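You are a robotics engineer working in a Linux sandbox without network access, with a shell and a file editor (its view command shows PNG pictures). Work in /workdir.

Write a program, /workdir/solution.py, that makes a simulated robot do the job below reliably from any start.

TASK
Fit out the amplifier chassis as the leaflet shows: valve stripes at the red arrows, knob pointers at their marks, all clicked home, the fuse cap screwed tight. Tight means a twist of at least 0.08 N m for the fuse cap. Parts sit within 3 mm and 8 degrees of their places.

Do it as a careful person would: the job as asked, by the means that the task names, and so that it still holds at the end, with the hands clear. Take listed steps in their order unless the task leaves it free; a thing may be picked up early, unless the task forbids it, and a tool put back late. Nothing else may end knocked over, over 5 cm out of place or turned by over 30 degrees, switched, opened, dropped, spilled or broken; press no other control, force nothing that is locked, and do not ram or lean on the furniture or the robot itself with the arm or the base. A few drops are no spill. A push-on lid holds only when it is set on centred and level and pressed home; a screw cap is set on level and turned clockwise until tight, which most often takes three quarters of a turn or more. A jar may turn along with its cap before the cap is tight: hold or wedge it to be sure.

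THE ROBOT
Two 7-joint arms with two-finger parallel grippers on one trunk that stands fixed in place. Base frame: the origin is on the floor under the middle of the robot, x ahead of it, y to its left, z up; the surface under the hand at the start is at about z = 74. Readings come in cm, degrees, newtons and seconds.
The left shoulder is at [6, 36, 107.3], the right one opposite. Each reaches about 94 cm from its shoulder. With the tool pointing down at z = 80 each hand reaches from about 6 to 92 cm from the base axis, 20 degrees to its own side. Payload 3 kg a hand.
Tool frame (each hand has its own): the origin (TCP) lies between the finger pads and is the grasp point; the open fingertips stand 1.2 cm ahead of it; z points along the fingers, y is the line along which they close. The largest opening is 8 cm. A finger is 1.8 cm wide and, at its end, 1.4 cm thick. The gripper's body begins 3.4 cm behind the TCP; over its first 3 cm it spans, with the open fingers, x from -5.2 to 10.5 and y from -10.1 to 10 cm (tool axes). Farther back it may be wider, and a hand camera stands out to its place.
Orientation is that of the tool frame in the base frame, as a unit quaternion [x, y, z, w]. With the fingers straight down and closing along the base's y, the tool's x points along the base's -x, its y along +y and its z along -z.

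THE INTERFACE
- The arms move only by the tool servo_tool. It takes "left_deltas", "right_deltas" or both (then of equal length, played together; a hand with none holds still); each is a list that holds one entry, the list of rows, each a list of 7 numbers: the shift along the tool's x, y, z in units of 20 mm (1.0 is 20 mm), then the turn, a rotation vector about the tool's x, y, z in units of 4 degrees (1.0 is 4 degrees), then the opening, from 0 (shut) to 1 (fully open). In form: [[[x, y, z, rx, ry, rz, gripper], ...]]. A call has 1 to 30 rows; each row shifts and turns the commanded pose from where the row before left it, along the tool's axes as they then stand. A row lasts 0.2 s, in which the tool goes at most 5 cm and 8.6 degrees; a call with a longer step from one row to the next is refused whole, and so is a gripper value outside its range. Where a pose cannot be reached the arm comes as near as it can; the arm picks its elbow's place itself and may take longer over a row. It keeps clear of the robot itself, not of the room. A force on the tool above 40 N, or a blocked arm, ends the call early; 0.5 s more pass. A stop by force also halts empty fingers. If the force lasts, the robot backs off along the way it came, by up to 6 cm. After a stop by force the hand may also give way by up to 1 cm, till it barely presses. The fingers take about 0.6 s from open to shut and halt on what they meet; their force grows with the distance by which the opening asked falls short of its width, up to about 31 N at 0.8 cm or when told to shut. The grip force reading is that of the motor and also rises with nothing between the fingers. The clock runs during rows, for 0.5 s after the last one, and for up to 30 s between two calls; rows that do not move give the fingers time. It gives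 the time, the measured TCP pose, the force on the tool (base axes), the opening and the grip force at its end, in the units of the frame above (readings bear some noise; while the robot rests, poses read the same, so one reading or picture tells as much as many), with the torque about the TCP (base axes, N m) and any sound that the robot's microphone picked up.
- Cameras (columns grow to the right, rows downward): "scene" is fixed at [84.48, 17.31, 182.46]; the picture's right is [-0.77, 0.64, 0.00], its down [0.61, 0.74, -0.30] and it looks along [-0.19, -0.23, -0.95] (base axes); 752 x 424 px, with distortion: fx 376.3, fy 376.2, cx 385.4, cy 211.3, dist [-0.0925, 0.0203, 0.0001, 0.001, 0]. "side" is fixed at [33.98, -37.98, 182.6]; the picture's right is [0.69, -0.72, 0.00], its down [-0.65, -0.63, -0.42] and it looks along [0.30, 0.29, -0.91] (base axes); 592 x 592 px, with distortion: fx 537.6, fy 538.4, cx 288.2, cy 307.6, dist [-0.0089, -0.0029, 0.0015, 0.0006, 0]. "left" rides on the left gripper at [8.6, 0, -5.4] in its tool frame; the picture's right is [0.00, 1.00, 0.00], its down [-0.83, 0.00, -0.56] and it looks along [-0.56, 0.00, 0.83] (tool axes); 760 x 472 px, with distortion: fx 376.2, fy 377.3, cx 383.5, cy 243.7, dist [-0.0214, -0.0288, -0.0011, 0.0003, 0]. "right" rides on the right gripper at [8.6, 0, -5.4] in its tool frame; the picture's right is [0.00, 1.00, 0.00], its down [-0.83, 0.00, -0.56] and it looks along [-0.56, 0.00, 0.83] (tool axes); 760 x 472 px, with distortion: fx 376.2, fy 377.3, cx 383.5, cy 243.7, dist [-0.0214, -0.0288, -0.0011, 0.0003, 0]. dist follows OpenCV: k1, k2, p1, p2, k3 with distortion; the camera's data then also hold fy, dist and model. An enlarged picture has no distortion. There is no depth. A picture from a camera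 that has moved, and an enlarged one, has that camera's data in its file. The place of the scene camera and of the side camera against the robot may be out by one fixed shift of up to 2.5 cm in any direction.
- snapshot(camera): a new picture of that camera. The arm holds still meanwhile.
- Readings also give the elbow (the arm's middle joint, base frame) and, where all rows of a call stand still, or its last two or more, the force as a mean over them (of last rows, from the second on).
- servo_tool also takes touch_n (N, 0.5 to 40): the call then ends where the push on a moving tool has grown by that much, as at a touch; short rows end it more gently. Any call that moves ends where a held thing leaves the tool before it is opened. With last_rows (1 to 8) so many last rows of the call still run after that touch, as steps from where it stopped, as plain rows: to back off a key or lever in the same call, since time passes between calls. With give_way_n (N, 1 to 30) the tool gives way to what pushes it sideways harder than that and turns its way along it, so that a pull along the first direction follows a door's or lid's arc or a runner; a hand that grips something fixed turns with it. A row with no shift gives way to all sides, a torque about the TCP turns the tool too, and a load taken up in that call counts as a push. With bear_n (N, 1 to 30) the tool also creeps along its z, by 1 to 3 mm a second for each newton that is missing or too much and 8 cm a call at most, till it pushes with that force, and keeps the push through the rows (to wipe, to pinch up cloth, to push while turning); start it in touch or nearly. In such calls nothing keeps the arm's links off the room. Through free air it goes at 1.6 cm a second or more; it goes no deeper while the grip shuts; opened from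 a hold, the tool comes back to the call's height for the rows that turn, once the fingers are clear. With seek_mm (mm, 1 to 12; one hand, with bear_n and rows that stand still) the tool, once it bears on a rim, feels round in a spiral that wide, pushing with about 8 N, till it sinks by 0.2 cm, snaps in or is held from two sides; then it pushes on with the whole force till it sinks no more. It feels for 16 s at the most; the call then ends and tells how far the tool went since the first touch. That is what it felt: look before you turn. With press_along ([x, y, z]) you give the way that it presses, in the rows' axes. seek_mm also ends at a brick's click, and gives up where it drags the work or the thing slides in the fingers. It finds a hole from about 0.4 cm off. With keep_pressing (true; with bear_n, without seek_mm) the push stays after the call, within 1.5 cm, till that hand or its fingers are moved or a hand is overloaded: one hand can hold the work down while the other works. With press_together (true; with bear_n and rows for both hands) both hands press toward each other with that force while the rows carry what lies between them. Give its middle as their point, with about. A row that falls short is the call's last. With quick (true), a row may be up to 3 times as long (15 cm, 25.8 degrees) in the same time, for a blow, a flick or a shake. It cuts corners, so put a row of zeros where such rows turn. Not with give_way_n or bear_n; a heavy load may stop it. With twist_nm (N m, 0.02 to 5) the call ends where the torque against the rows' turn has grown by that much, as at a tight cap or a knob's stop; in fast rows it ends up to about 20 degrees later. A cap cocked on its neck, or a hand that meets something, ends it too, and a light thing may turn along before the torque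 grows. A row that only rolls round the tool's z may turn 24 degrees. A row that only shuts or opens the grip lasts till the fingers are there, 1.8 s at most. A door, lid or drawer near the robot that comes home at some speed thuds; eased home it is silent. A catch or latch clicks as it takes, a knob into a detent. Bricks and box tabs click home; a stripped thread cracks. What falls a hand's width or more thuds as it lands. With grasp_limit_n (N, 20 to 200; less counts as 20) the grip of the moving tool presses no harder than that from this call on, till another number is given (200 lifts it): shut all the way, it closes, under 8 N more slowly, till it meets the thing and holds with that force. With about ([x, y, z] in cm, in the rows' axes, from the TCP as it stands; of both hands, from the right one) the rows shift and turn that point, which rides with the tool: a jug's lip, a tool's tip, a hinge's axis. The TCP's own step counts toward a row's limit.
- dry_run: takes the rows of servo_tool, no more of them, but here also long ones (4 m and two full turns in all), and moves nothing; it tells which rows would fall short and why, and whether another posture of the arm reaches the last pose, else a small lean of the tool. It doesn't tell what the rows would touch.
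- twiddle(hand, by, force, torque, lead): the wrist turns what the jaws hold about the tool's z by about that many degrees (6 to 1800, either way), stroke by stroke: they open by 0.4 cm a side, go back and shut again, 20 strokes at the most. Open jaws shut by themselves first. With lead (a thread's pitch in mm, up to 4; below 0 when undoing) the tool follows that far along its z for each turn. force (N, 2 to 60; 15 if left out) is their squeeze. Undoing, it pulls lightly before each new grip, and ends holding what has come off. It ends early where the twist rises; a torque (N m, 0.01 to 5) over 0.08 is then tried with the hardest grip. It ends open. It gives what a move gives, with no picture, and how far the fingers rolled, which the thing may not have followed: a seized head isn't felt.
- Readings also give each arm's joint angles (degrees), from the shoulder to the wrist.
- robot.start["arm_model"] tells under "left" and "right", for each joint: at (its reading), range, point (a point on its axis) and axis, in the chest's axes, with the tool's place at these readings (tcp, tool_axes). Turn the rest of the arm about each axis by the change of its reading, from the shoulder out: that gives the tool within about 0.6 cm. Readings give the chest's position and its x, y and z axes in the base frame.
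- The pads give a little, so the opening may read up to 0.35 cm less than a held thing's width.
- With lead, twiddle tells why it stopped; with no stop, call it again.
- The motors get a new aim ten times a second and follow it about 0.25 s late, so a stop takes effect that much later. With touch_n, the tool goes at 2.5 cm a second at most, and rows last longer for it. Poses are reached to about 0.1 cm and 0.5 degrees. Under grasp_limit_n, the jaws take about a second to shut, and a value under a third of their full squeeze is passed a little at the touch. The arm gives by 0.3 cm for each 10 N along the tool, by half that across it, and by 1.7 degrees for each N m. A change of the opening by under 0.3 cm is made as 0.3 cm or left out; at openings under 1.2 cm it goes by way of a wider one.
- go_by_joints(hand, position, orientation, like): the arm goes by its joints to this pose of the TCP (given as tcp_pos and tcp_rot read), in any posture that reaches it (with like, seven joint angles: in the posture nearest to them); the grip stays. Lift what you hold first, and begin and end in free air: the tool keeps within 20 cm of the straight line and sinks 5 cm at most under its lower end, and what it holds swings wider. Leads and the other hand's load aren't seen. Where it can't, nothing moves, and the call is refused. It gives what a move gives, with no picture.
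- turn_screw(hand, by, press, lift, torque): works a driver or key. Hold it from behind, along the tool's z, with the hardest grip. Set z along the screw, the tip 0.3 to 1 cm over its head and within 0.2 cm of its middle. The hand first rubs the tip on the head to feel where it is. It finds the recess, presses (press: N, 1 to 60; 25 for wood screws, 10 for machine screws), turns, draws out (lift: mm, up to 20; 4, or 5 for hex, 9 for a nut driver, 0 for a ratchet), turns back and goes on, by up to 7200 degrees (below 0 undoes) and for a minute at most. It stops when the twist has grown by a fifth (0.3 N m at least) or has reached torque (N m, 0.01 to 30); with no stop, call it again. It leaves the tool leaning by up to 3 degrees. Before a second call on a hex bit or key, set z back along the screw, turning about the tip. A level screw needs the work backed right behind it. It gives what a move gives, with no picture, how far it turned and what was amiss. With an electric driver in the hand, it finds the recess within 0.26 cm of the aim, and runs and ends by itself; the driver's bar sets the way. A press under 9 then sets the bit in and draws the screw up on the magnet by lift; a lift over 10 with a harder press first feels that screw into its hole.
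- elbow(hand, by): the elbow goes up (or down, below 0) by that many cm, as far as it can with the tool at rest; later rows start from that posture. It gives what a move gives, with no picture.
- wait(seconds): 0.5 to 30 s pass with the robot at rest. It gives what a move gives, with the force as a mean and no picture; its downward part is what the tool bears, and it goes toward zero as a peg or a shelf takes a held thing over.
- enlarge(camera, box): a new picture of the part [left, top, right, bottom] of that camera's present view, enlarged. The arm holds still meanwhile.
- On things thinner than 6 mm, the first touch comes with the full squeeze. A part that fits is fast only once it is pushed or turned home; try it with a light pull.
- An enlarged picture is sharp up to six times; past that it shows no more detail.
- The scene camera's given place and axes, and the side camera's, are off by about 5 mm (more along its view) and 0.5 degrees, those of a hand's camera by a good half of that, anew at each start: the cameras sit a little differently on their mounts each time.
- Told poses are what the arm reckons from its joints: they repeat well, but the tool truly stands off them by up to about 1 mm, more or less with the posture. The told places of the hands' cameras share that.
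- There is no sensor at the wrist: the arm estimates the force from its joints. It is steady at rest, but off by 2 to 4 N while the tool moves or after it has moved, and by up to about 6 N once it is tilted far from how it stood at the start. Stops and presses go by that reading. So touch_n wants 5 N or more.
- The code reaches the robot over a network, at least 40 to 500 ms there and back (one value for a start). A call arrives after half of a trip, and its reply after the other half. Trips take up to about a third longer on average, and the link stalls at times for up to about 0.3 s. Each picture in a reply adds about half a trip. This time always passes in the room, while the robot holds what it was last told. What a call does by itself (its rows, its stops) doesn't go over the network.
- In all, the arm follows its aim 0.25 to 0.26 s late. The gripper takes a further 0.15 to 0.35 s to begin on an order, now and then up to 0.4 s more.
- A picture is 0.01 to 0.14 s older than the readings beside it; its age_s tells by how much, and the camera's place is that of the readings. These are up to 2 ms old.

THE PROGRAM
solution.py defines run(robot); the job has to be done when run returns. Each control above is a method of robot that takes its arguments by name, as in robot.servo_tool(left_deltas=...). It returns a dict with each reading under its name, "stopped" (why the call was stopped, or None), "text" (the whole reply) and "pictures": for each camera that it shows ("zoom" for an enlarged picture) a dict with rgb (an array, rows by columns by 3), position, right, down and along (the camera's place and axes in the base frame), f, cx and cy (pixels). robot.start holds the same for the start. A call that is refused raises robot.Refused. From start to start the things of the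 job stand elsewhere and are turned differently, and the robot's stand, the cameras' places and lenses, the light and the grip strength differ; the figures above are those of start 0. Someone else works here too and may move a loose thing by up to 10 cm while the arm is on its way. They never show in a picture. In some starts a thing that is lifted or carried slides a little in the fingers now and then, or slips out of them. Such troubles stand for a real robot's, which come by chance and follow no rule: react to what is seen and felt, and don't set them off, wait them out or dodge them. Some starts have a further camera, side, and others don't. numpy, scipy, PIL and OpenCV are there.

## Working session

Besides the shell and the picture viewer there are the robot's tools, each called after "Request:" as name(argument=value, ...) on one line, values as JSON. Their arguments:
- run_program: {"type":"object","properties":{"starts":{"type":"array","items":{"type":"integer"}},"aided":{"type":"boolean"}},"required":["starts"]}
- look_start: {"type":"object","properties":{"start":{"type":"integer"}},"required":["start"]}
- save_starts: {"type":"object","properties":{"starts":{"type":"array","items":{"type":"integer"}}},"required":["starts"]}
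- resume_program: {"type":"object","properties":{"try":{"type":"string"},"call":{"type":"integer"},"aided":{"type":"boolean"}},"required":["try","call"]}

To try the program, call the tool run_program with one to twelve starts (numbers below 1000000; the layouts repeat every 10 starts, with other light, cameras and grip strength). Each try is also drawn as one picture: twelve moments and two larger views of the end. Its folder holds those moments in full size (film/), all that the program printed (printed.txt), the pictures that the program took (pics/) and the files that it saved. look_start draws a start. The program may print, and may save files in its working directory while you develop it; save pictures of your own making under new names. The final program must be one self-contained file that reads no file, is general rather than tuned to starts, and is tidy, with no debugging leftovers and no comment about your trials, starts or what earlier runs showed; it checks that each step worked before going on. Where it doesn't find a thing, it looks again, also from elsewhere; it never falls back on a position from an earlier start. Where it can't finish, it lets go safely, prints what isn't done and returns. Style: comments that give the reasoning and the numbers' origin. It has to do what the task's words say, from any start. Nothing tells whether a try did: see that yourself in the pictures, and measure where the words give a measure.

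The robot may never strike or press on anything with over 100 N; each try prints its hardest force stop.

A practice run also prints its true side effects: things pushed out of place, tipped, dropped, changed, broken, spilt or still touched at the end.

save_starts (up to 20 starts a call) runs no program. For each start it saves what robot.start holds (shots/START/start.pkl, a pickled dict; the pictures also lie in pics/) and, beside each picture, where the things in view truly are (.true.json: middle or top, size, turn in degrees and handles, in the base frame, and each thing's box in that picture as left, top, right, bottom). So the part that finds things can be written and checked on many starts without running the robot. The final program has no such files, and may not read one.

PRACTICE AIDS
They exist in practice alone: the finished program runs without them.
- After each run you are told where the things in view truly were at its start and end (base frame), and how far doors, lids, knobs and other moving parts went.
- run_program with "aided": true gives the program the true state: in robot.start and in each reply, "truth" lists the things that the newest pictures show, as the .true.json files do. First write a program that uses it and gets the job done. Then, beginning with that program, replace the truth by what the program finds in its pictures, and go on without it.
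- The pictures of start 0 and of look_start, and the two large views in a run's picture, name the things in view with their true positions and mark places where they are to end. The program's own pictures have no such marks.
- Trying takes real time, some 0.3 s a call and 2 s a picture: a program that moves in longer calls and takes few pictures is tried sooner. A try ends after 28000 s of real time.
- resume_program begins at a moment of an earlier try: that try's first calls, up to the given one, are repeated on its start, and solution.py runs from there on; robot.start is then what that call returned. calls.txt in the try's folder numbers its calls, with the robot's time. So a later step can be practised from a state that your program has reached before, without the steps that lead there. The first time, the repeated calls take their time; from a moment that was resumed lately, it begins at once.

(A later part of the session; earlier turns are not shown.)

```bash
cd /workdir && cat src/30_view.py src/70_scout.py
```

```text
# ---------------------------------------------------------------------------------------------
# Pictures, and fitting shapes to them
# ---------------------------------------------------------------------------------------------

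def sample(image, pixels):
    """Bilinear values of an image at an array of (column, row); zero outside it."""
    flat = np.clip(pixels.reshape(-1, 2), -9.0, 9999.0).astype(np.float32)
    padded = np.concatenate([flat, np.zeros((-len(flat) % 512 + 512, 2), np.float32)])  # remap wants a 2-d map
    values = cv2.remap(image, padded.reshape(-1, 512, 2), None, cv2.INTER_LINEAR)
    return values.reshape((-1,) + image.shape[2:])[:len(flat)].reshape(pixels.shape[:-1] + image.shape[2:])


class View:
    """An undistorted picture from a hand's camera, with the pose it was taken from."""

    def __init__(self, picture, arm, target):
        self.arm, self.tool, self.rgb, self.f = arm, arm.tool, picture["rgb"], picture["f"]
        self.centre = np.array([picture["cx"], picture["cy"]]) - 0.5  # array indices name pixel middles
        self.told = frame(np.transpose([picture[k] for k in ("right", "down", "along")]), picture["position"])
        self.scale = self.f / norm(target - place_of(self.told))  # pixels per cm at the target
        self.clear = np.zeros(self.rgb.shape[:2], np.uint8)
        self.clear[3:-3, 3:-3] = 1
        self.floor = None                                        # a height map of the tops that have holes
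        # The square root evens out the grain between bright and shaded parts of a picture.
        smooth = cv2.GaussianBlur(np.sqrt(self.rgb.astype(np.float32) + 4.0), (0, 0), 0.9)
        gx, gy = (cv2.Sobel(smooth, cv2.CV_32F, dx, 1 - dx, scale=0.125) for dx in (1, 0))
        self.slopes = np.dstack([dot(gx, gx), dot(gx, gy), dot(gy, gy)])
        # Most of a picture is plain, so a low quantile of its slope measures the grain.
        self.faint = max(0.05, 3.5 * np.sqrt(np.quantile((self.slopes[..., 0] + self.slopes[..., 2])[::4, ::4], 0.3)))

    @property
    def camera(self):
        return self.told @ self.arm.mount

    def copy(self):
        """The same picture, from which other things can be struck."""
        twin = copy.copy(self)
        twin.clear = self.clear.copy()
        return twin

    @cached_property
    def paints(self):
        """For each of the colours how well each pixel fits it, 0 to 1, at half the size."""
        small = cv2.pyrDown(self.rgb)
        around = cv2.medianBlur(cv2.resize(small.max(2), None, fx=0.25, fy=0.25, interpolation=cv2.INTER_AREA), 21)
        red, green, blue = np.log(small / self.arm.white + 8.0).astype(np.float32).transpose(2, 0, 1)
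        hue, saturation = np.degrees(np.arctan2(blue - green, red - green)), np.hypot(blue - green, red - green)
        light = np.log((small.max(2) + 8.0) / (cv2.resize(around, hue.shape[::-1]) + 8.0)).astype(np.float32)
        inside = [np.minimum.reduce([(within - np.abs(wrap(hue - tone))) / 10, (saturation - pale) / 0.1,
                                     (rich - saturation) / 0.1, (light - dim) / 0.2, (bright - light) / 0.2])
                  for tone, within, pale, rich, dim, bright in PAINTS.values()]
        return np.clip(np.array(inside) + 0.5, 0.0, 1.0).astype(np.float16)

    @cached_property
    def layers(self):
        """Half-size maps for a coarse search: nearness to an edge for 8 directions, then the colours."""
        maps, slopes = [], cv2.pyrDown(self.slopes)
        for along in heading(np.arange(8) * 22.5).astype(np.float32):
            steep = self.contrast(slopes, along) ** 2
            near = grown = steep / (steep + self.faint ** 2) * self.clear[::2, ::2]
            for step in range(1, 6):
                grown = cv2.dilate(grown, cv2.getStructuringElement(step % 2, (3, 3)))
                near = np.maximum(near, grown * (1 - step / 7))
            maps.append(near)
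        return (255 * np.concatenate([maps, self.paints])).astype(np.uint8)

    def project(self, points):
        camera = self.camera
        local = (points - place_of(camera)) @ camera[:3, :3]
        return self.centre + self.f * local[..., :2] / np.maximum(local[..., 2:], 0.5)

    def shows(self, points):
        return sample(self.clear, self.project(points)) > 0

    def covers(self, poses, shape):
        """For which of these poses the shape is at least partly in the picture."""
        off = np.abs(self.project(place_of(poses)) - np.array(self.clear.shape[::-1]) / 2)
        return np.all(off < np.array(self.clear.shape[::-1]) / 2 + shape.length / 2 * self.scale, axis=-1)

    def hide(self, points):
        """Leave out of all fits what lies behind the convex hull of these points."""
        hull = cv2.convexHull(np.clip(self.project(points), -5000, 5000).astype(np.int32))
        cv2.fillConvexPoly(self.clear, hull, 0)

    def outline(self, shape, poses):
        """The edge points of a shape at each of these poses, their directions and weights."""
        eyes = carry(np.linalg.inv(poses), [place_of(self.camera)])[:, 0]
        points, tangents, weights = shape.edges(eyes)
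        points = carry(poses, points)
        if not shape.stands and self.floor is not None:
            weights = weights * ((points[..., 2] > self.floor[cells_of(place_of(poses))][:, None]) | (poses[:, 2, 2:3] < 0.9))
        return points, tangents @ np.swapaxes(poses[:, :3, :3], 1, 2), weights

    def coat(self, shape, poses):
        """The painted spots of a shape at each of these poses, their colours and weights."""
        eyes = carry(np.linalg.inv(poses), [place_of(self.camera)])[:, 0]
        points, colours, weights = shape.patches(eyes)
        return carry(poses, points), np.broadcast_to(colours, weights.shape), weights

    def lookup(self, maps, points, layers, weights, offsets=np.zeros((1, 3))):
        """Weighted sums of map values, and of the weights in sight, for each pose and each offset of it."""
        pose, point = np.nonzero(weights > 0)
        camera = self.camera
        x, y, z = (((points[pose, point] - place_of(camera)) @ camera[:3, :3]).T.astype(np.float32)[:, :, None]
                   + (offsets @ camera[:3, :3]).T.astype(np.float32)[:, None])
        z = np.float32(self.f / 2) / np.maximum(z, 0.5)
        column, row = (np.clip(a * z + np.float32(c / 2 + 0.5), 0, size - 1).astype(np.int32)
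                       for a, c, size in zip((x, y), self.centre, maps.shape[:0:-1]))
        pixel = row * maps.shape[2] + column
        seen = np.ascontiguousarray(self.clear[::2, ::2]).take(pixel).astype(np.float32)
        values = maps.take(pixel + (layers[pose, point] * maps[0].size)[:, None]) * seen
        summing = sparse.csr_matrix((weights[pose, point], (pose, np.arange(len(pose)))), (len(points), len(pose)))
        return np.array([summing @ values, summing @ seen])

    @staticmethod
    def contrast(slopes, along):
        """How steeply the colour changes across a direction; nil for edges 35 degrees off it."""
        x, y = along[..., 0], along[..., 1]
        lengthwise = slopes[..., 0] * x * x + 2 * slopes[..., 1] * x * y + slopes[..., 2] * y * y
        return np.sqrt(np.maximum(slopes[..., 0] + slopes[..., 2] - 3 * lengthwise, 0.0))

    def match(self, points, tangents, reach):
        """For each edge point the likeliest edge in the picture within reach.

        Gives the direction in which the point would have to move, how far, and a strength 0 to 1.
        """
        across = unit(np.cross(tangents, points - place_of(self.camera)))
        here = self.project(points)
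        sideways = (self.project(points + 0.01 * across) - here) / 0.01
        along = unit(self.project(points + 0.01 * tangents) - here)
        count = int(np.clip(reach * self.scale, 2, 24)) + 1
        offsets = np.arange(-count, count + 1, dtype=np.float32) * reach / (count - 1)
        pixels = here[..., None, :].astype(np.float32) + offsets[:, None] * sideways[..., None, :].astype(np.float32)
        steep = self.contrast(sample(self.slopes, pixels), along[..., None, :].astype(np.float32))
        before, peak, after = steep[..., :-2], steep[..., 1:-1], steep[..., 2:]
        merit = (peak > before) * (peak >= after) * peak / (peak + 3 * self.faint) * np.exp(-(offsets[1:-1] / reach) ** 2)
        best = merit.argmax(-1)[..., None]
        before, peak, after, merit = (np.take_along_axis(a, best, -1)[..., 0] for a in (before, peak, after, merit))
        between = np.clip(0.5 * (before - after) / np.minimum(before - 2 * peak + after, -1e-6), -0.5, 0.5)
        distance = offsets[best[..., 0] + 1] + between * (offsets[1] - offsets[0])
        return across, distance, (merit > 0) * peak ** 2 / (peak ** 2 + self.faint ** 2)

    def pulls(self, shape, poses, reach):
        """What this picture says about a small move (shift, turn in radians) of each pose.

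        Gives the normal equations of a robust fit, and the points and directions behind them.
        """
        points, tangents, weights = self.outline(shape, poses)
        weights = weights * self.shows(points)
        across, distance, strength = self.match(points, tangents, reach)
        levers = np.concatenate([across, np.cross(points - place_of(poses)[:, None], across)], -1)
        # Neighbouring points share their errors: count each as if it were good to 0.1 cm.
        weights = weights * strength / (1 + (distance / (0.4 * reach)) ** 2) / 0.1 ** 2
        weighted = np.swapaxes(levers * weights[..., None], 1, 2)
        return weighted @ levers, (weighted @ distance[..., None])[..., 0]


def moved(poses, step):
    return frame(turn(np.degrees(step[..., 3:])) @ poses[..., :3, :3], place_of(poses) + step[..., :3])


def doubt(shift, tilt, axes=np.eye(3)):
    """The information in a guess that is good to these cm and degrees along and about the axes."""
    information = np.zeros((6, 6))
    information[:3, :3] = axes / np.square(np.broadcast_to(shift, 3)) @ axes.T
    information[3:, 3:] = axes / np.square(np.radians(np.broadcast_to(tilt, 3))) @ axes.T
    return information


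def refine(views, shape, poses, prior, reaches=(0.5, 0.35, 0.2, 0.12, 0.12)):
    """Pull a stack of guessed poses onto the edges in the views, with a narrowing search."""
    poses, travelled = poses.copy(), np.zeros((len(poses), 6))
    prior = np.broadcast_to(prior, (len(poses), 6, 6))
    for reach in reaches:
        matrix, vector = prior.copy(), -(prior @ travelled[..., None])[..., 0]
        for view in views:
            near = view.covers(poses, shape)
            if near.any():
                more = view.pulls(shape, poses[near], reach)
                matrix[near] += more[0]
                vector[near] += more[1]
        step = np.linalg.solve(matrix, vector[..., None])[..., 0]
        poses, travelled = moved(poses, step), travelled + step
    return poses


def verdict(edges, paint, enough):
    """A score from 0 to 1 out of the (fitting, seen) sums.  What is hardly seen scores little."""
    return edges[0] / np.maximum(edges[1], enough) * (0.5 + 0.5 * (paint[0] + 0.08) / (paint[1] + 0.1))


def sweep(views, shape, poses, offsets):
    """Coarse scores of a shape for each pose, shifted by each offset."""
    edges, paint = np.zeros((2, 2, len(poses), len(offsets)))
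    whole = 1.0
    for view in views:
        points, tangents, weights = view.outline(shape, poses)
        whole = np.maximum(whole, weights.sum(1, keepdims=True))
        along = view.project(points + 0.01 * tangents) - view.project(points)
        edges += view.lookup(view.layers, points, np.rint(bearing(along) / 22.5).astype(int) % 8, weights, offsets)
        points, colours, weights = view.coat(shape, poses)
        paint += view.lookup(view.layers, points, colours + 8, weights, offsets)
    edges[0] /= 255
    paint[0] /= 255
    return verdict(edges, paint, whole * min(1.5, 0.6 * len(views) + 0.1))


def agreement(views, shape, poses, reach=0.12):
    """Fine scores of a shape at these poses."""
    edges, paint = np.zeros((2, 2, len(poses)))
    whole = np.ones(len(poses))
    for view in views:
        near = view.covers(poses, shape)
        if near.any():
            # Each picture may be out by about a millimetre against the others.
            own = refine([view], shape, poses[near], doubt(0.08, 0.5), (2 * reach, 1.2 * reach))
            points, tangents, weights = view.outline(shape, own)
            whole[near] = np.maximum(whole[near], weights.sum(1))
            weights = weights * view.shows(points)
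            edges[:, near] += [dot(weights, view.match(points, tangents, reach)[2]), weights.sum(1)]
            paint[:, near] += view.lookup(view.paints, *view.coat(shape, own))[..., 0]
    return verdict(edges, paint, whole * min(1.5, 0.6 * len(views) + 0.1))


def distinct(poses, scores, most, apart=1.0, turned=25.0, axis=2):
    """The indices of the best poses, leaving out those that are much like a better one."""
    order, chosen = np.argsort(-scores), []
    while len(order) and len(chosen) < most:
        best = poses[order[0]]
        chosen.append(order[0])
        order = order[(norm(place_of(poses[order]) - place_of(best)) > apart)
                      | (angle_between(poses[order, :3, axis], best[:3, axis]) > turned)]
    return np.array(chosen, int)


# ---------------------------------------------------------------------------------------------
# Getting about and looking.  One arm works at a time; the other waits at its home.
# ---------------------------------------------------------------------------------------------

TABLE = np.array([68.0, 0.0, 74.0])      # a point on the table, in the middle of what both arms reach


def seen_from(arm, target, azimuth, slant):
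    """A liking for lines of sight with that slant, that far to the side of the one from the shoulder."""
    wish = np.cos(np.radians(slant)) * UP - np.sin(np.radians(slant)) * heading(bearing(target - arm.shoulder) + azimuth)
    return lambda rays: -angle_between(rays, wish) / 6.0


def unlike(views, part):
    """A liking for lines of sight that add most to the views taken of a part, and show its ends if it lies.

    A picture tells only in which plane through the eye the part's axis lies, so these planes should cross.
    """
    axis, taken = axis_of(part.pose), [place_of(view.camera) - part.place for view in views]
    ends = 4.0 * (part.kind.topsy and part.tilt > 45.0)

    def liking(rays):
        news = [angle_between(rays, ray).clip(0.0, 65.0) / 28.0 + 3.0 * norm(np.cross(unit(np.cross(axis, rays)), unit(np.cross(axis, ray))))
                for ray in taken]
        return np.min(news or [0.0], axis=0) - np.abs(angle_between(rays, UP) - 36.0) / 20.0 + ends * np.abs(rays @ axis).clip(0.0, 0.55)
    return liking


class Scout:
    def __init__(self, robot):
        self.arms = [Arm(robot, "left"), Arm(robot, "right")]
        # Until the chassis is found, this stands for things of any height that may be on the table.
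        self.bench = Bench(frame(place=TABLE + (MAT_HEIGHT + CHASSIS_HEIGHT) * UP))
        self.bench.fixed += 13.0

    def travel(self, arm, goal):
        room = Room(self.bench, arm.load)
        for mover, pose in [(other, other.home) for other in self.arms if other is not arm] + [(arm, goal)]:
            for attempt in range(4):  # a row that falls short is a call's last
                if mover.is_at(pose):
                    break
                if mover.wound or attempt == 2:
                    mover.unwind()
                if why := mover.follow(room.route(mover, pose)):
                    raise Mishap(f"the {mover.side} arm was stopped on its way: {why}", place_of(mover.tool))
        if not arm.is_at(goal):
            raise Mishap(f"the {arm.side} arm doesn't reach {place_of(goal).round()}")

    def look(self, arms, target, width, distance, liking, part=None):
        """A picture of a point, or of the part there, from the best place that a hand can get to."""
        room = Room(self.bench, part)
        azimuth, slant, farther = grid(np.arange(0, 360, 15), np.arange(8, 58, 7), [0, 5, 10]).T
        choices = []
        for arm in arms:
            tools = arm.viewpoints(target, azimuth, slant, distance + farther)
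            eyes = place_of(tools @ arm.lens)
            way = norm(place_of(tools) - place_of(arm.tool)) / 40.0 + angle_between(tools[:, :3, 0], arm.tool[:3, 0]) / 180.0
            costs = 2.0 * arm.posture(tools)[0] + 0.15 * farther + way - liking(unit(eyes - target))
            if part:
                costs += 6.0 * room.hidden(part.kind.hull(part.pose)[::5], eyes)
            costs[room.shortfall(arm, tools) > -1.0] = np.inf
            choices.append((costs.min(), arm, tools[costs.argmin()]))
        cost, arm, tool = min(choices, key=lambda choice: choice[0])
        if np.isinf(cost):
            return []
        self.travel(arm, tool)
        return [arm.picture(target, width)]

    def arm_for(self, point):
        return min(self.arms, key=lambda arm: norm(point - arm.shoulder))

    def locate(self):
        """Find the chassis in wide pictures; then fit it, and the cameras' mounts, in close ones."""
        for azimuth, arm in itertools.product((0.0, 40.0, -40.0), self.arms):
            target = TABLE + [0.0, 8.0 * arm.sign, 5.0]
            chassis = find_chassis(self.look([arm], target, 200.0, 42.0, seen_from(arm, target, azimuth, 25.0)), TABLE)
            if chassis is None:
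                continue
            self.bench.move_chassis(chassis)
            views = []
            for arm in sorted(self.arms, key=lambda other: other is not arm):
                target = place_of(chassis) + [0.0, 4.0 * arm.sign, 0.0]
                # Only views from different distances tell an error along the camera's axis from one of height.
                for side, slant, distance in ((65, 36, 21), (0, 8, 42), (0, 45, 32), (-65, 36, 21)):
                    views += self.look([arm], target, 30.0, distance, seen_from(arm, target, side, slant))
            for view in views:
                self.bench.mask(view)
            chassis = calibrate(views, chassis, self.arms)
            if all(sight_chassis(view, chassis) is not None for view in views):
                return self.bench.move_chassis(chassis)
        raise Mishap("the chassis is nowhere to be seen")

    def survey(self, slant=22.0):
        """Picture the table around the chassis, patch by patch and from two sides, and map it."""
        middle, views, wide = place_of(self.bench.chassis), [], []
        for arm in sorted(self.arms, key=lambda arm: arm.is_at(arm.home)):
            patches = [(-21, 9), (-21, 27), (-21, 44), (-4, 44), (-4, 27), (13, 27), (13, 44)]
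            targets = [middle + [x, y * arm.sign, -3.8] for x, y in patches]
            for side, order in ((45.0, targets), (-45.0, targets[::-1])):
                for target in order:
                    views += self.look([arm], target, 36.0, 38.0, seen_from(arm, target, side, slant))
            target = middle + [0.0, 12.0 * arm.sign, 0.0]
            wide += self.look([arm], target, 200.0, 42.0, seen_from(arm, target, 0.0, slant + 3.0))
        self.bench.find_furniture(views + wide)
        self.bench.find_anew(views, middle + [-4.0, 0.0, 0.0], (27.0, 55.0))

    def search_near(self, point):
        """Look around a point for the parts that are missing, also on the chassis."""
        target, arm, views = np.r_[point[:2], self.bench.supports()[cells_of(point)] + 1.0], self.arm_for(point), []
        for side, slant in ((60, 29), (0, 8), (0, 36), (-60, 29)):
            views += self.look([arm], target, 42.0, 36.0, seen_from(arm, target, side, slant))
        self.bench.find_anew(views, target, (14.7, 14.7))

    def study(self, part, views=()):
        """Look at a part closely, from more sides until its pose and its right end are sure and its mark is read."""
        kind, views = part.kind, list(views)
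        part.marked, sure = False, False
        for count in range(2, 6):
            for _ in range(count - len(views)):
                views += self.look(self.arms, part.place, kind.length + 8.0, 20.0, unlike(views, part), part)
            for view in views:
                self.bench.mask(view, part)
            flips = (0.0, 180.0) if kind.topsy and not part.seat else (0.0,)
            poses = np.array([polish(views, kind, part.pose @ frame(turn([flip, 0.0, 0.0]))) for flip in flips])
            scores = agreement(views, kind.shape, poses)
            sure = scores.max() > SURE and (part.seat or self.bench.possible(kind, poses)[scores.argmax()])
            if sure:
                self.bench.put(part, self.bench.settle(views, kind, poses[scores.argmax()]))
                if len(flips) > 1 and np.ptp(scores) < 0.06 or count == 2 and scores.max() < SURE + 0.25:
                    continue
                if not kind.mark or part.tilt > 45.0:
                    break
                if (pose := read_mark(views, kind, part.pose)) is not None:
                    part.pose, part.marked = pose, True
                    break
            elif count > 2:
                break
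        if not sure:
            raise lost(part, "isn't where it was")
```

```bash
cd /workdir && cat dev/log.sh dev/trials.sh build.sh; ls runs | tail -12; W=230 dev/log.sh 017_start13 | tail -90
```

```text
#!/bin/bash
# log.sh run [from to]  - condensed log
grep -v "^      [a-z]" runs/$1/printed.txt | sed 's/ stops so far: [0-9]*, the hardest at [0-9]* N//' | grep -v "^    #.*g=[0-9.]*$" | sed 's/stopped in row 5 (.* hand): it sank and bears again.*/SANK/; s/the [a-z]* tool went since the first touch/went/; s/stopped in row [0-9]* (.* hand): the force on the tool changed by as much.*/TOUCH/; s/{.seek_mm.: \([0-9.]*\), .bear_n.: \([0-9.]*\)}/seek\1,\2/; s/| truth [a-z ]*/| /; s/; the commanded pose.*//; s/array//; s/hand out of reach, approached as far as the arm can/REACH/; s/  */ /g; s/ marked False//' | cut -c1-${W:-210} | awk -v a=${2:-0} -v b=${3:-99999} '{ if (match($0,/#[0-9]+/)) n=substr($0,RSTART+1,RLENGTH-1)+0; if (n>=a && n<=b) print }'
grep -E "^TRIAL|held #|Trouble|move #|chassis #" runs/$1/printed.txt | sed 's/| truth [a-z ]*/| /; s/  */ /g; s/ score [0-9.]*//; s/TRIAL \([a-z]*\) \([a-z]* \)\?\([lr]\) /T \1 \3 /; s/array//' | awk '/held/{h=$0; sub(/.*shift/,"",h); sub(/ spin [^ ]* at \[[^]]*\]/,"",h); sub(/\[[^]]*\]/,"",h); next} /chassis #/{c=$0; sub(/.* n [0-9]* /,"",c); next} {print $0, (/^T /? "<<" h c:"")}' | sed 's/ off \[[^]]*\] F \[[^]]*\] hard/ hard/; s/snap True/SNAP/; s/snap False//; s/, /,/g; s/0\.\([0-9]\)/.\1/g' | cut -c1-200
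#!/bin/bash
# build.sh [final | experiment file]
cd /workdir
if [ "$1" = final ]; then cat src/[0-9]*.py > solution.py; else cat src/[0-9]*.py dev/devtail.py $1 > solution.py; fi
python3 -m py_compile solution.py && wc -l solution.py
016_start18
016_start19
017_start11
017_start13
017_start14
017_start15
017_start19
018_start10
018_start12
018_start13
018_start14
018_start15
 #1321 t=2325 l {'touch_n': 5.0} p=[76.08, 21.96, 80.07] F=[-0.1, -0.8, 2.0] o=1.93 g=36.4 TOUCH
 study #1323-1327 small valve views 2 score 0.89 [76.11 21.95 78.25] tilt 0.0/41 spin 43.4 moved [-0.06 -0.14 -0.08] | [76.1, 21.8, 78.1] tilt 0 yaw -44.0
 move #1327 left cost 1.0 lean 7/7 w 2.0 op 4.0 from [76.11 21.95 79.9 ] to [74.81 11.56 84.24] SEAT 
 hover #1329 score 0.88 shift [ 0.05 0.02 -0. ]
 gripped #1332 o=1.93 hold [-0.19 0. 1.63]
 held #1335 score 0.92 shift [ 0.01 -0.01 0.02] spin -0.0 at [74.9 11.53 84.44] | [74.8, 11.5, 84.3] tilt 0 yaw -78.0
 chassis #1335 n 92 (([-0.03, 0.09, -0.05]), 0.88)
 #1337 t=2359 l {'touch_n': 7.0} p=[74.75, 11.58, 84.84] F=[-0.3, 0.6, 3.0] o=1.93 g=36.5 TOUCH
 press #1337 ok False above 0.64 off [ 0.01 -0.03]
 #1340 t=2362 l {'touch_n': 7.0} p=[74.85, 11.57, 84.98] F=[0.5, 1.1, 0.7] o=1.93 g=36.2 TOUCH
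 press #1340 ok False above 0.78 off [-0.01 -0.04]
 #1343 t=2366 l {'touch_n': 7.0} p=[74.83, 11.65, 84.88] F=[1.6, -2.4, 1.9] o=1.93 g=35.6 TOUCH
 press #1343 ok False above 0.68 off [ 0.03 -0.06]
 #1346 t=2370 l {'touch_n': 7.0} p=[74.79, 11.61, 84.86] F=[-1.0, 0.7, 2.0] o=1.93 g=35.6 TOUCH
 press #1346 ok False above 0.66 off [ 0.11 -0.1 ]
 #1349 t=2375 l {'touch_n': 7.0} p=[74.76, 11.58, 84.86] F=[-1.8, 0.2, 2.7] o=1.93 g=36.4 TOUCH
 press #1349 ok False above 0.66 off [ 0.14 -0.03]
 #1352 t=2379 l {'touch_n': 7.0} p=[74.7, 11.55, 84.85] F=[-0.2, 0.8, 2.6] o=1.93 g=36.4 TOUCH
 press #1352 ok False above 0.65 off [0.02 0.04]
 #1355 t=2382 l {'touch_n': 7.0} p=[74.8, 11.51, 85.0] F=[-0.1, 0.2, 0.4] o=1.93 g=36.3 TOUCH
 press #1355 ok False above 0.80 off [0. 0.]
 #1358 t=2386 l {'touch_n': 7.0} p=[74.99, 11.72, 84.89] F=[-0.8, -0.6, 1.2] o=1.93 g=36.3 TOUCH
 press #1358 ok False above 0.69 off [0.03 0.04]
 #1361 t=2390 l {'touch_n': 7.0} p=[74.87, 11.75, 84.87] F=[0.3, 0.9, 0.3] o=1.93 g=36.2 TOUCH
 press #1361 ok False above 0.67 off [-0.01 -0.05]
 #1364 t=2394 l {'touch_n': 7.0} p=[74.77, 11.87, 84.9] F=[-0.1, 0.6, 1.8] o=1.93 g=36.0 TOUCH
 press #1364 ok False above 0.70 off [0.03 0.02]
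 #1367 t=2398 l {'touch_n': 7.0} p=[74.61, 11.78, 84.89] F=[-0.3, 0.4, 2.0] o=1.93 g=36.2 TOUCH
 press #1367 ok False above 0.69 off [ 0.01 -0.02]
 #1370 t=2402 l {'touch_n': 7.0} p=[74.53, 11.67, 84.83] F=[0.2, -1.7, -0.2] o=1.93 g=36.1 TOUCH
 press #1370 ok False above 0.63 off [ 0.02 -0.01]
 #1373 t=2406 l {'touch_n': 7.0} p=[74.61, 11.52, 84.83] F=[0.1, 0.0, 2.2] o=1.93 g=35.6 TOUCH
 press #1373 ok False above 0.63 off [ 0.1 -0.02]
 #1376 t=2410 l {'touch_n': 7.0} p=[74.67, 11.45, 84.99] F=[0.5, 0.4, 0.0] o=1.93 g=35.7 TOUCH
 press #1376 ok False above 0.79 off [0.07 0.03]
 #1379 t=2413 l {'touch_n': 7.0} p=[74.79, 11.36, 84.84] F=[-1.0, -0.8, 1.8] o=1.93 g=36.1 TOUCH
 press #1379 ok False above 0.64 off [ 0.05 -0.01]
 #1382 t=2417 l {'touch_n': 7.0} p=[74.89, 11.35, 84.9] F=[0.1, 0.3, 2.0] o=1.93 g=36.0 TOUCH
 press #1382 ok False above 0.70 off [ 0.01 -0.07]
 #1385 t=2421 l {'touch_n': 7.0} p=[74.99, 11.5, 84.88] F=[-1.0, -0.1, 0.8] o=1.93 g=36.0 TOUCH
 press #1385 ok False above 0.68 off [ 0.03 -0.04]
Trouble: the small valve didn't go into its seat.
 held #1388 score 0.92 shift [0.01 0.06 0.01] spin 0.0 at [76.18 22. 79.84] | [76.1, 21.9, 79.7] tilt 2 yaw -40.0
 #1389 t=2431 l {'touch_n': 5.0} p=[76.11, 22.01, 79.92] F=[-0.5, -1.1, 2.6] o=1.93 g=36.2 TOUCH
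 study #1391-1395 small valve views 2 score 0.90 [75.97 29.1 78.25] tilt 0.0/88 spin 10.1 moved [0.02 0.05 0.02] | [75.9, 29.1, 78.1] tilt 0 yaw -79.0
 move #1395 left cost 1.2 lean 7/7 w 2.0 op 4.0 from [75.97 29.1 79.9 ] to [74.79 11.62 84.24] SEAT 
 hover #1397 score 0.89 shift [ 0.03 0.1 -0. ]
 gripped #1400 o=1.95 hold [-0.23 0. 1.59]
 held #1403 score 0.93 shift [0.02 0.04 0.03] spin -0.0 at [74.81 11.56 84.39] | [74.7, 11.5, 84.3] tilt 1 yaw -129.0
 chassis #1403 n 92 (([ 0. , -0.05, -0.02]), 0.87)
 #1405 t=2464 l {'touch_n': 7.0} p=[74.78, 11.58, 84.93] F=[0.2, 0.2, 1.1] o=1.93 g=36.3 TOUCH
 press #1405 ok False above 0.73 off [ 0.03 -0.01]
 #1408 t=2467 l {'touch_n': 7.0} p=[74.82, 11.63, 84.9] F=[0.0, -1.1, -0.3] o=1.93 g=36.6 TOUCH
 press #1408 ok False above 0.70 off [-0.05 0.04]
 #1411 t=2472 l {'touch_n': 7.0} p=[74.81, 11.61, 84.76] F=[0.8, 0.3, 2.9] o=1.93 g=36.2 TOUCH
 press #1411 ok False above 0.56 off [ 0. -0.08]
 #1414 t=2475 l {'touch_n': 7.0} p=[74.77, 11.65, 84.93] F=[0.6, 1.1, 1.7] o=1.93 g=35.9 TOUCH
 press #1414 ok False above 0.73 off [ 0.08 -0.04]
 #1417 t=2479 l {'touch_n': 7.0} p=[74.74, 11.62, 84.81] F=[1.2, 1.2, 3.2] o=1.93 g=36.1 TOUCH
 press #1417 ok False above 0.61 off [0.11 0.03]
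 #1420 t=2484 l {'touch_n': 7.0} p=[74.72, 11.51, 84.75] F=[-0.1, 0.6, 2.0] o=1.93 g=36.2 TOUCH
 press #1420 ok False above 0.55 off [0.03 0.03]
 #1423 t=2487 l {'touch_n': 7.0} p=[74.82, 11.46, 84.89] F=[0.3, 0.4, -0.9] o=1.93 g=36.4 TOUCH
 press #1423 ok False above 0.69 off [ 0.01 -0.02]
 #1426 t=2491 l {'touch_n': 7.0} p=[74.84, 11.6, 84.74] F=[-2.8, -1.2, 2.2] o=1.93 g=36.2 TOUCH
 press #1426 ok False above 0.54 off [-0.14 -0.06]
 #1429 t=2496 l {'touch_n': 7.0} p=[74.85, 11.67, 84.76] F=[0.4, -1.8, 1.4] o=1.93 g=36.3 TOUCH
 press #1429 ok False above 0.56 off [-0.04 -0.11]
 #1432 t=2500 l {'touch_n': 7.0} p=[74.86, 11.67, 84.77] F=[0.6, -1.4, 0.3] o=1.93 g=36.3 TOUCH
 press #1432 ok False above 0.57 off [ 0.11 -0.16]
 #1435 t=2504 l {'touch_n': 7.0} p=[74.78, 11.7, 84.84] F=[1.7, -0.5, 1.1] o=1.93 g=36.3 TOUCH
 press #1435 ok False above 0.64 off [ 0.17 -0.08]
 #1438 t=2508 l {'touch_n': 7.0} p=[74.57, 11.63, 84.76] F=[-1.0, 0.3, 2.1] o=1.93 g=36.0 TOUCH
 press #1438 ok False above 0.56 off [ 0.05 -0.03]
 #1441 t=2513 l {'touch_n': 7.0} p=[74.53, 11.48, 84.75] F=[0.6, 0.1, 2.6] o=1.93 g=35.5 TOUCH
 press #1441 ok False above 0.55 off [ 0.01 -0.03]
 #1444 t=2517 l {'touch_n': 7.0} p=[74.61, 11.38, 84.75] F=[-0.9, 0.9, -0.3] o=1.93 g=36.3 TOUCH
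 press #1444 ok False above 0.55 off [ 0. -0.01]
 #1447 t=2521 l {'touch_n': 7.0} p=[74.82, 11.28, 84.76] F=[-1.4, 0.8, 1.6] o=1.93 g=35.9 TOUCH
 press #1447 ok False above 0.56 off [ 0.07 -0.07]
 #1450 t=2525 l {'touch_n': 7.0} p=[74.94, 11.3, 84.75] F=[-1.2, 0.0, 1.3] o=1.93 g=36.2 TOUCH
 press #1450 ok False above 0.55 off [ 0.05 -0.09]
 #1453 t=2529 l {'touch_n': 7.0} p=[75.0, 11.5, 84.86] F=[-1.1, 0.3, 0.8] o=1.93 g=35.6 TOUCH
 press #1453 ok False above 0.66 off [ 0.02 -0.01]
Trouble: the small valve didn't go into its seat.
 held #1456 score 0.91 shift [-0. -0. -0.] spin -0.0 at [76.14 28.92 79.8 ] | [76.1, 28.8, 79.8] tilt 1 yaw -89.0
 #1457 t=2538 l {'touch_n': 5.0} p=[76.09, 29.09, 80.37] F=[-1.2, 0.6, 1.7] o=1.93 g=36.4 TOUCH
SEAT FAILED 3
ABORTED
RESULT +-+--------------- troubles 19 t=2541 real=2630 calls=1459
```

```bash
cd /workdir && W=200 dev/log.sh 017_start13 | awk '/=== 1 /,/=== 2 /' | grep -v "touch_n\|  press #" | head -70
```

```text
=== 1 output valve #598 t=1076 real=1196
 study #598-603 output valve views 2 score 0.72 [89.61 23.19 76.44] tilt 92.0/-87 spin 2.3 moved [-0.29 0.01 0.03] | [89.5, 23.1, 76.3] tilt 92 yaw -166.0
 study #603-607 small valve views 2 score 0.88 [79.99 24.57 75.91] tilt 90.0/-92 spin -1.8 moved [-0.32 0. 0.04] | [79.9, 24.5, 75.8] tilt 90 yaw 179.0
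 move #607 left cost 49.0 lean 0/10 w 5.7 op 6.5 from [80.44 24.56 76.51] to [67.31 32.83 76.56] 
 hover #610 score 0.84 shift [0.04 0.03 0. ]
 gripped #613 o=5.61 hold [-0.49 -0. 0.56]
 held #617 score 0.81 shift [-0.02 -0.1 -0.03] spin 0.0 at [67.73 32.85 77.42] | [67.8, 32.9, 77.3] tilt 90 yaw 32.0
 study #620-627 output valve views 3 score 0.68 [89.59 23.21 76.44] tilt 91.7/-87 spin 2.5 moved [-0.01 0.02 -0. ] | [89.5, 23.1, 76.3] tilt 92 yaw -166.0
 study #627-631 rectifier valve views 2 score 0.90 [85.07 36.02 79.1 ] tilt 0.0/125 spin -144.8 marked True moved [0. 0.01 0. ] | [85.0, 36.0, 78.9] tilt 0 yaw -55.0
 study #631-635 small valve views 2 score 0.90 [76.07 29.01 78.25] tilt 0.0/153 spin 0.0 moved [0.01 0.01 0. ] | [76.0, 29.0, 78.1] tilt 0 yaw -90.0
Trouble: the output valve can't be taken.
SEAT FAILED 1
=== 2 rectifier valve #635 t=1201 real=1281
```

```bash
cd /workdir && cat dev/plan_t.py dev/data.py dev/base.py dev/runpics.py dev/show.py; ls runs/017_start13 | head -20; ls runs/017_start13/film; grep -A22 "^found" runs/017_start13/printed.txt | head -24
```

```text
exec(open("/workdir/dev/env.py").read())
import pickle
np.set_printoptions(precision=1,suppress=True,linewidth=200)
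KINDS={q.kind.name:q.kind for q in SEATS}
class R: start=pickle.load(open(sorted(glob.glob('/workdir/shots/*/start.pkl'))[0],'rb'))
def world(s):
    ch,F,ground,fixed,bare,H,leaf=pickle.load(open(f'/workdir/dev/world{s}.pkl','rb'))
    B=Bench(ch); B.ground,B.fixed,B.bare,B.leaflet=ground,fixed,bare,leaf; B.holders=[(HOLDERS[i],p) for i,p in H]
    B.parts=[Part(KINDS[n],p) for n,p in F]; return B
def simulate(B,rng,seats=SEATS):
    job=Job(R); job.bench=B; job.study=lambda part: setattr(part,'marked',part.tilt<45); out=[]
    for p in B.parts: p.pose=p.pose@frame(yawed(rng.uniform(0,360)))
    for seat in seats:
        line=seat.kind.name[:8]+':'
        for hop in range(10):
            try: p,m=job.choose(seat)
            except Stuck:
                p=min((p for p in B.parts if p.kind is seat.kind and not p.seat),key=lambda p:p.tilt)
                line+=f' FAIL {p.place-place_of(B.chassis)} tilt {p.tilt:.0f}'; p.pose=seat.pose(B.chassis); p.seat=seat; break
            lean=lambda T:angle_between(axis_of(T),-UP)
            if p.kind is not seat.kind: line+=f' <{p.kind.name[:8]}{(p.place-place_of(B.chassis))[:2]}>'
            p.pose=m.end@np.linalg.inv(m.start)@m.pose
            line+=f' {m.arm.side[0]}{lean(m.start):.0f}/{lean(m.end):.0f}'+('E' if m.width>4 else '')+(f'R{norm(m.roll):.1f}' if m.roll.any() else '')+('s' if m.opening-m.width<0.9 else '')+f'({m.cost:.0f})'+('_' if p.tilt>45 else '')
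            if m.seat: p.seat=seat; p.pose=seat.pose(B.chassis); break
        out.append(line)
    return out
if __name__=='__main__':
  for s in map(int,sys.argv[1:]):
    t0=time.time(); B=world(s); have=[p.kind for p in B.parts]
    if len(have)<18: print('start',s,'incomplete'); continue
    print('start',s,' | '.join(simulate(B,np.random.default_rng(s),SEATS[:int(os.environ.get('N',18))])),round(time.time()-t0),flush=True)
import pickle,glob,json,cv2,numpy as np
RUNS={int(d.split('start')[1]):d for d in sorted(glob.glob('/workdir/runs/01[34]_start*'))}
def load(s):
    d=RUNS[s]; M=pickle.load(open(d+'/meta.pkl','rb')); fs=sorted(glob.glob(d+'/pics/*zoom.png'))
    assert len(fs)==len(M['meta'])
    for m,f in zip(M['meta'],fs):
        j=json.load(open(f[:-4]+'.json')); j['rgb']=cv2.imread(f)[:,:,::-1].copy(); m['pic']=j; m['file']=f
    T={}
    for t in M['truth']+[t for m in M['meta'] for t in (m['truth'] or [])]: T.setdefault((t['name'],round(t['centre'][0]/2),round(t['centre'][1]/2)),t)
    return M['meta'],list(T.values())
import numpy as np, cv2, pickle
from scipy.spatial.transform import Rotation as Rot
def pose(r,h): return np.array(r[h+'_tcp_pos'],float), Rot.from_quat(r[h+'_tcp_rot']).as_matrix()
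DOWN=np.array([[-1,0,0],[0,1,0],[0,0,-1.]])
def rz(d): return Rot.from_euler('z',d,degrees=True).as_matrix()
def ry(d): return Rot.from_euler('y',d,degrees=True).as_matrix()
def rx(d): return Rot.from_euler('x',d,degrees=True).as_matrix()
def rows_to(p0,R0,p1,R1,g,step=4.0,ang=8.0):
    rv=Rot.from_matrix(R0.T@R1).as_rotvec(degrees=True)
    n=int(max(1,np.ceil(np.linalg.norm(p1-p0)/step),np.ceil(np.linalg.norm(rv)/ang)))
    rows=[];R=R0.copy()
    for i in range(n):
        d=R.T@(p1-p0)/n
        rows.append([*(d/2),*(rv/n/4),g]); R=R@Rot.from_rotvec(rv/n,degrees=True).as_matrix()
    return [[float(v) for v in r] for r in rows]
class B:
    def __init__(s,robot): s.r=robot; s.last=robot.start
    def move(s,h,p,R,g=1.0,step=4.0,**kw):
        p0,R0=pose(s.last,h)
        rows=rows_to(p0,R0,np.array(p,float),R,g,step)
        for i in range(0,len(rows),30):
            s.last=s.r.servo_tool(**{h+'_deltas':[rows[i:i+30]]},**kw)
        return s.last
def proj(p,X):
    X=np.atleast_2d(np.array(X,float))-np.array(p['position'])
    Rm=np.array([p['right'],p['down'],p['along']]); c=X@Rm.T
    x=c[:,0]/c[:,2];y=c[:,1]/c[:,2]
    if 'dist' in p:
        k1,k2,p1,p2,k3=p['dist'];r2=x*x+y*y;g=1+k1*r2+k2*r2*r2+k3*r2**3
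        x,y=x*g+2*p1*x*y+p2*(r2+2*x*x),y*g+p1*(r2+2*y*y)+2*p2*x*y
    return np.c_[p['f']*x+p['cx'],p.get('fy',p['f'])*y+p['cy']]
def campic(b,h):
    p,R=pose(b.last,h); q=dict(b.r.start['pictures'][h])
    p0,R0=pose(b.r.start,h); T=R@R0.T
    q['position']=p+T@(np.array(q['position'])-p0)
    for k in('right','down','along'): q[k]=T@np.array(q[k])
    return q
def zoom(b,h,X,z=4):
    u,v=proj(campic(b,h),X)[0]; w=760/z/2; hh=472/z/2
    u=np.clip(u,w,760-w);v=np.clip(v,hh,472-hh)
    return b.r.enlarge(camera=h,box=[int(u-w),int(v-hh),int(u+w),int(v+hh)])['pictures']['zoom']
def look(b,h,X,d=20,yaw=0,tilt=0,g=1.0):
    # camera axis through X at distance d
    R=rz(yaw)@ry(tilt)@DOWN
    ax=R@np.array([-0.56,0,0.83]); cam=np.array(X)-d*ax
    p=cam-R@np.array([8.6,0,-5.4]); return b.move(h,p,R,g)
def rep(b,h,tag=''):
    r=b.last; extra=[l for l in r['text'].split('\n') if not l.startswith(('left_','right_','chest','clock','left joints','right joints'))]
    p,R=pose(r,h); yaw=np.degrees(np.arctan2(-R[1,0],-R[0,0]))
    print(f"{tag:10s} t={r['clock']} p={r[h+'_tcp_pos']} yaw={yaw:.1f} F={r[h+'_ft_force']} M={r[h+'_moment']} o={r[h+'_opening']} g={r[h+'_grip_force']}",extra or '')
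def rows(b,h,rr,tag='',**kw):
    b.last=b.r.servo_tool(**{h+'_deltas':[[[float(v) for v in r] for r in rr]]},**kw); rep(b,h,tag); return b.last
def still(b,h,g,n=1,tag='',**kw): return rows(b,h,[[0]*6+[g]]*n,tag,**kw)
def mv(b,h,p,R,g,tag='',**kw):
    b.move(h,p,R,g,**kw); rep(b,h,tag)
def thing(b,name,near):
    c=[t for t in b.r.start['truth'] if name in t['name']]
    return min(c,key=lambda t:np.linalg.norm(np.array(t['centre'][:2])-near))
def pick(b,h,xy,z,yaw,w,up=94):
    R=rz(yaw)@DOWN
    b.move(h,[*xy,up],R,(w+1.5)/8); b.move(h,[*xy,z],R,(w+1.5)/8,step=2)
    still(b,h,0,1,'grip'); b.move(h,[*xy,up],R,0,step=2); rep(b,h,'lifted')
def release(b,h,w,up=94):
    still(b,h,(w+1.2)/8,1,'open'); p,R=pose(b.last,h); b.move(h,[p[0],p[1],up],R,(w+1.2)/8,step=2)
exec(open("/workdir/dev/env.py").read())
import json,re
def zooms(run):
    """call number -> picture dict"""
    calls=[l.split() for l in open(f'/workdir/runs/{run}/calls.txt')]
    ns=[int(c[0]) for c in calls if 'enlarge' in c]
    fs=sorted(glob.glob(f'/workdir/runs/{run}/pics/*_zoom.png'),key=lambda f:int(os.path.basename(f).split('_')[0]))
    return dict(zip(ns,fs))
def pic(f):
    d=json.load(open(f[:-3]+'json')); d['rgb']=cv2.imread(f)[:,:,::-1].copy(); return d
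import pickle
def run_arms(run):
    A={}
    for f in sorted(glob.glob(f'/workdir/runs/{run}/k*.pkl')):
        d=pickle.load(open(f,'rb'))
        if d['side'] not in A: a=A[d['side']]=FakeArm(d['side']); a.mount,a.white,a.load=d['mount'],d['white'],None; a.lens=np.linalg.inv(d['tool'])@d['told']
    return A
def run_view(run,n,target,cache={}):
    if run not in cache: cache[run]=zooms(run),run_arms(run),{int(l.split()[0]):l for l in open(f'/workdir/runs/{run}/calls.txt')}
    Z,A,C=cache[run]; arm=A['left' if 'left' in C[n] else 'right']; v=View(pic(Z[n]),arm,np.asarray(target,float)); return v
def kept(run,name='held'):
    Z=zooms(run)
    for f in sorted(glob.glob(f'/workdir/runs/{run}/k*_{name}.pkl')):
        d=pickle.load(open(f,'rb')); a=FakeArm(d['side']); a.mount,a.white,a.tool,a.load=d['mount'],d['white'],d['tool'],None
        v=View(pic(Z[d['n']]),a,place_of(d['guess']))
        for finger in np.split(fingers(d['opening'] + 0.1), 2): v.hide(carry(v.tool, finger * [1.15, 1.0, 1.0] + 0.1 * UP))
        yield d,v,{q.kind.name:q.kind for q in SEATS}[d['kind']]
"""show.py run cols scale n n n ... : montage of the zooms at these calls (or o-files by name)"""
exec(open('/workdir/dev/runpics.py').read())
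run,cols,sc=sys.argv[1],int(sys.argv[2]),float(sys.argv[3]); Z=zooms(run); ims=[];L=[]
for a in sys.argv[4:]:
    if '-' in a: fs=[(n,Z[n]) for n in Z if int(a.split('-')[0])<=n<=int(a.split('-')[1])]
    elif a[0]=='o': fs=[(a,f) for f in sorted(glob.glob(f'/workdir/runs/{run}/o{int(a[1:]):04d}_*.jpg'))]
    else: fs=[(a,Z[int(a)])]
    for n,f in fs: ims.append(cv2.resize(cv2.imread(f),None,fx=sc,fy=sc,interpolation=cv2.INTER_AREA)); L.append(str(n))
cv2.imwrite('/workdir/pics/a.png',mont(ims,cols,L))
calls.txt
film
film.png
k0097_held.pkl
k0150_held.pkl
k0165_held.pkl
k0218_held.pkl
k0233_held.pkl
k0286_held.pkl
k0301_held.pkl
k0354_held.pkl
k0369_held.pkl
k0422_held.pkl
k0437_held.pkl
k0490_held.pkl
k0507_held.pkl
k0560_held.pkl
k0575_held.pkl
k0617_held.pkl
k0647_held.pkl
00_0s.png
01_64s.png
02_120s.png
03_259s.png
04_404s.png
05_618s.png
06_891s.png
07_1099s.png
08_1356s.png
09_1760s.png
10_2165s.png
11_2541s.png
found 18 #85 t=183 real=207 chassis [76.58 -1.   79.41] tilt 0.1/117 spin 0.1 holders 3
      rectifier valve [85.07 36.01 79.1 ] tilt 0.0/-142 spin 0.1 | truth rectifier valve [85.0, 36.0, 78.9] tilt 0 yaw -55.0
      output valve [85.05 29.04 79.9 ] tilt 0.0/179 spin 0.1 | truth output valve [85.0, 29.0, 79.7] tilt 0 yaw -65.0
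      small valve [76.07 29.   78.25] tilt 0.0/18 spin 0.0 | truth small valve [76.0, 29.0, 78.1] tilt 0 yaw -90.0
      small valve [76.05 36.01 78.25] tilt 0.0/162 spin 0.0 | truth small valve [76.0, 36.0, 78.1] tilt 0 yaw -90.0
      fuse [ 76.06 -39.98  76.49] tilt 0.0/-138 spin -0.0 | truth glass fuse [76.0, -40.0, 76.4] tilt 0 yaw -90.0
      filter capacitor [ 73.3  -23.5   76.64] tilt 89.5/-173 spin -82.6 | truth filter capacitor [73.3, -23.5, 76.5] tilt 90 yaw 49.0
      screening can [ 86.56 -30.98  78.15] tilt 0.0/-174 spin 0.0 | truth screening can [86.5, -31.0, 78.0] tilt 0 yaw -90.0
      screening can [ 86.55 -37.98  78.15] tilt 0.0/130 spin -0.0 | truth screening can [86.5, -38.0, 78.0] tilt 0 yaw -90.0
      output valve [89.89 23.18 76.42] tilt 91.5/-87 spin 2.5 | truth output valve [89.8, 23.1, 76.3] tilt 92 yaw -87.0
      filter capacitor [ 67.45 -24.15  76.66] tilt 89.8/-101 spin -10.6 | truth filter capacitor [67.4, -24.1, 76.5] tilt 90 yaw -5.0
      screening can [ 80.98 -26.18  76.25] tilt 89.6/-180 spin -86.0 | truth screening can [80.9, -26.2, 76.2] tilt 90 yaw -21.0
      small valve [80.31 24.57 75.87] tilt 90.6/-91 spin -1.0 | truth small valve [80.2, 24.5, 75.8] tilt 90 yaw 89.0
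      red knob [ 68.98 -36.67  75.81] tilt 0.0/144 spin -3.3 | truth red pointer knob [68.9, -36.7, 75.7] tilt 0 yaw 161.0
      yellow knob [ 54.31 -26.54  75.01] tilt 0.0/149 spin 3.2 
      fuse cap [ 62.61 -43.67  75.98] tilt 0.0/-6 spin 0.0 
      green knob [65.38 39.31 75.81] tilt 0.0/-160 spin -2.3 | truth green pointer knob [65.3, 39.3, 75.7] tilt 0 yaw -107.0
      white knob [66.27 26.23 75.81] tilt 0.0/148 spin -0.1 
      blue knob [67.09 22.05 75.81] tilt 0.0/159 spin 9.6 | truth blue pointer knob [67.0, 22.0, 75.7] tilt 0 yaw -115.0
=== 0 output valve #85 t=183 real=207
  study #85-89 output valve views 2 score 0.74 [85.09 28.98 79.9 ] tilt 0.0/166 spin -154.5 marked True moved [ 0.03 -0.05  0.  ]  | truth output valve [85.0, 29.0, 79.7] tilt 0 yaw -65.0
  move #89 left cost 2.9 lean 8/8 w 2.8 op 4.8 from [85.08 28.98 83.05] to [82.16 11.51 87.55] SEAT 
  hover #91 score 0.64 shift [-0.03  0.03 -0.01]
```

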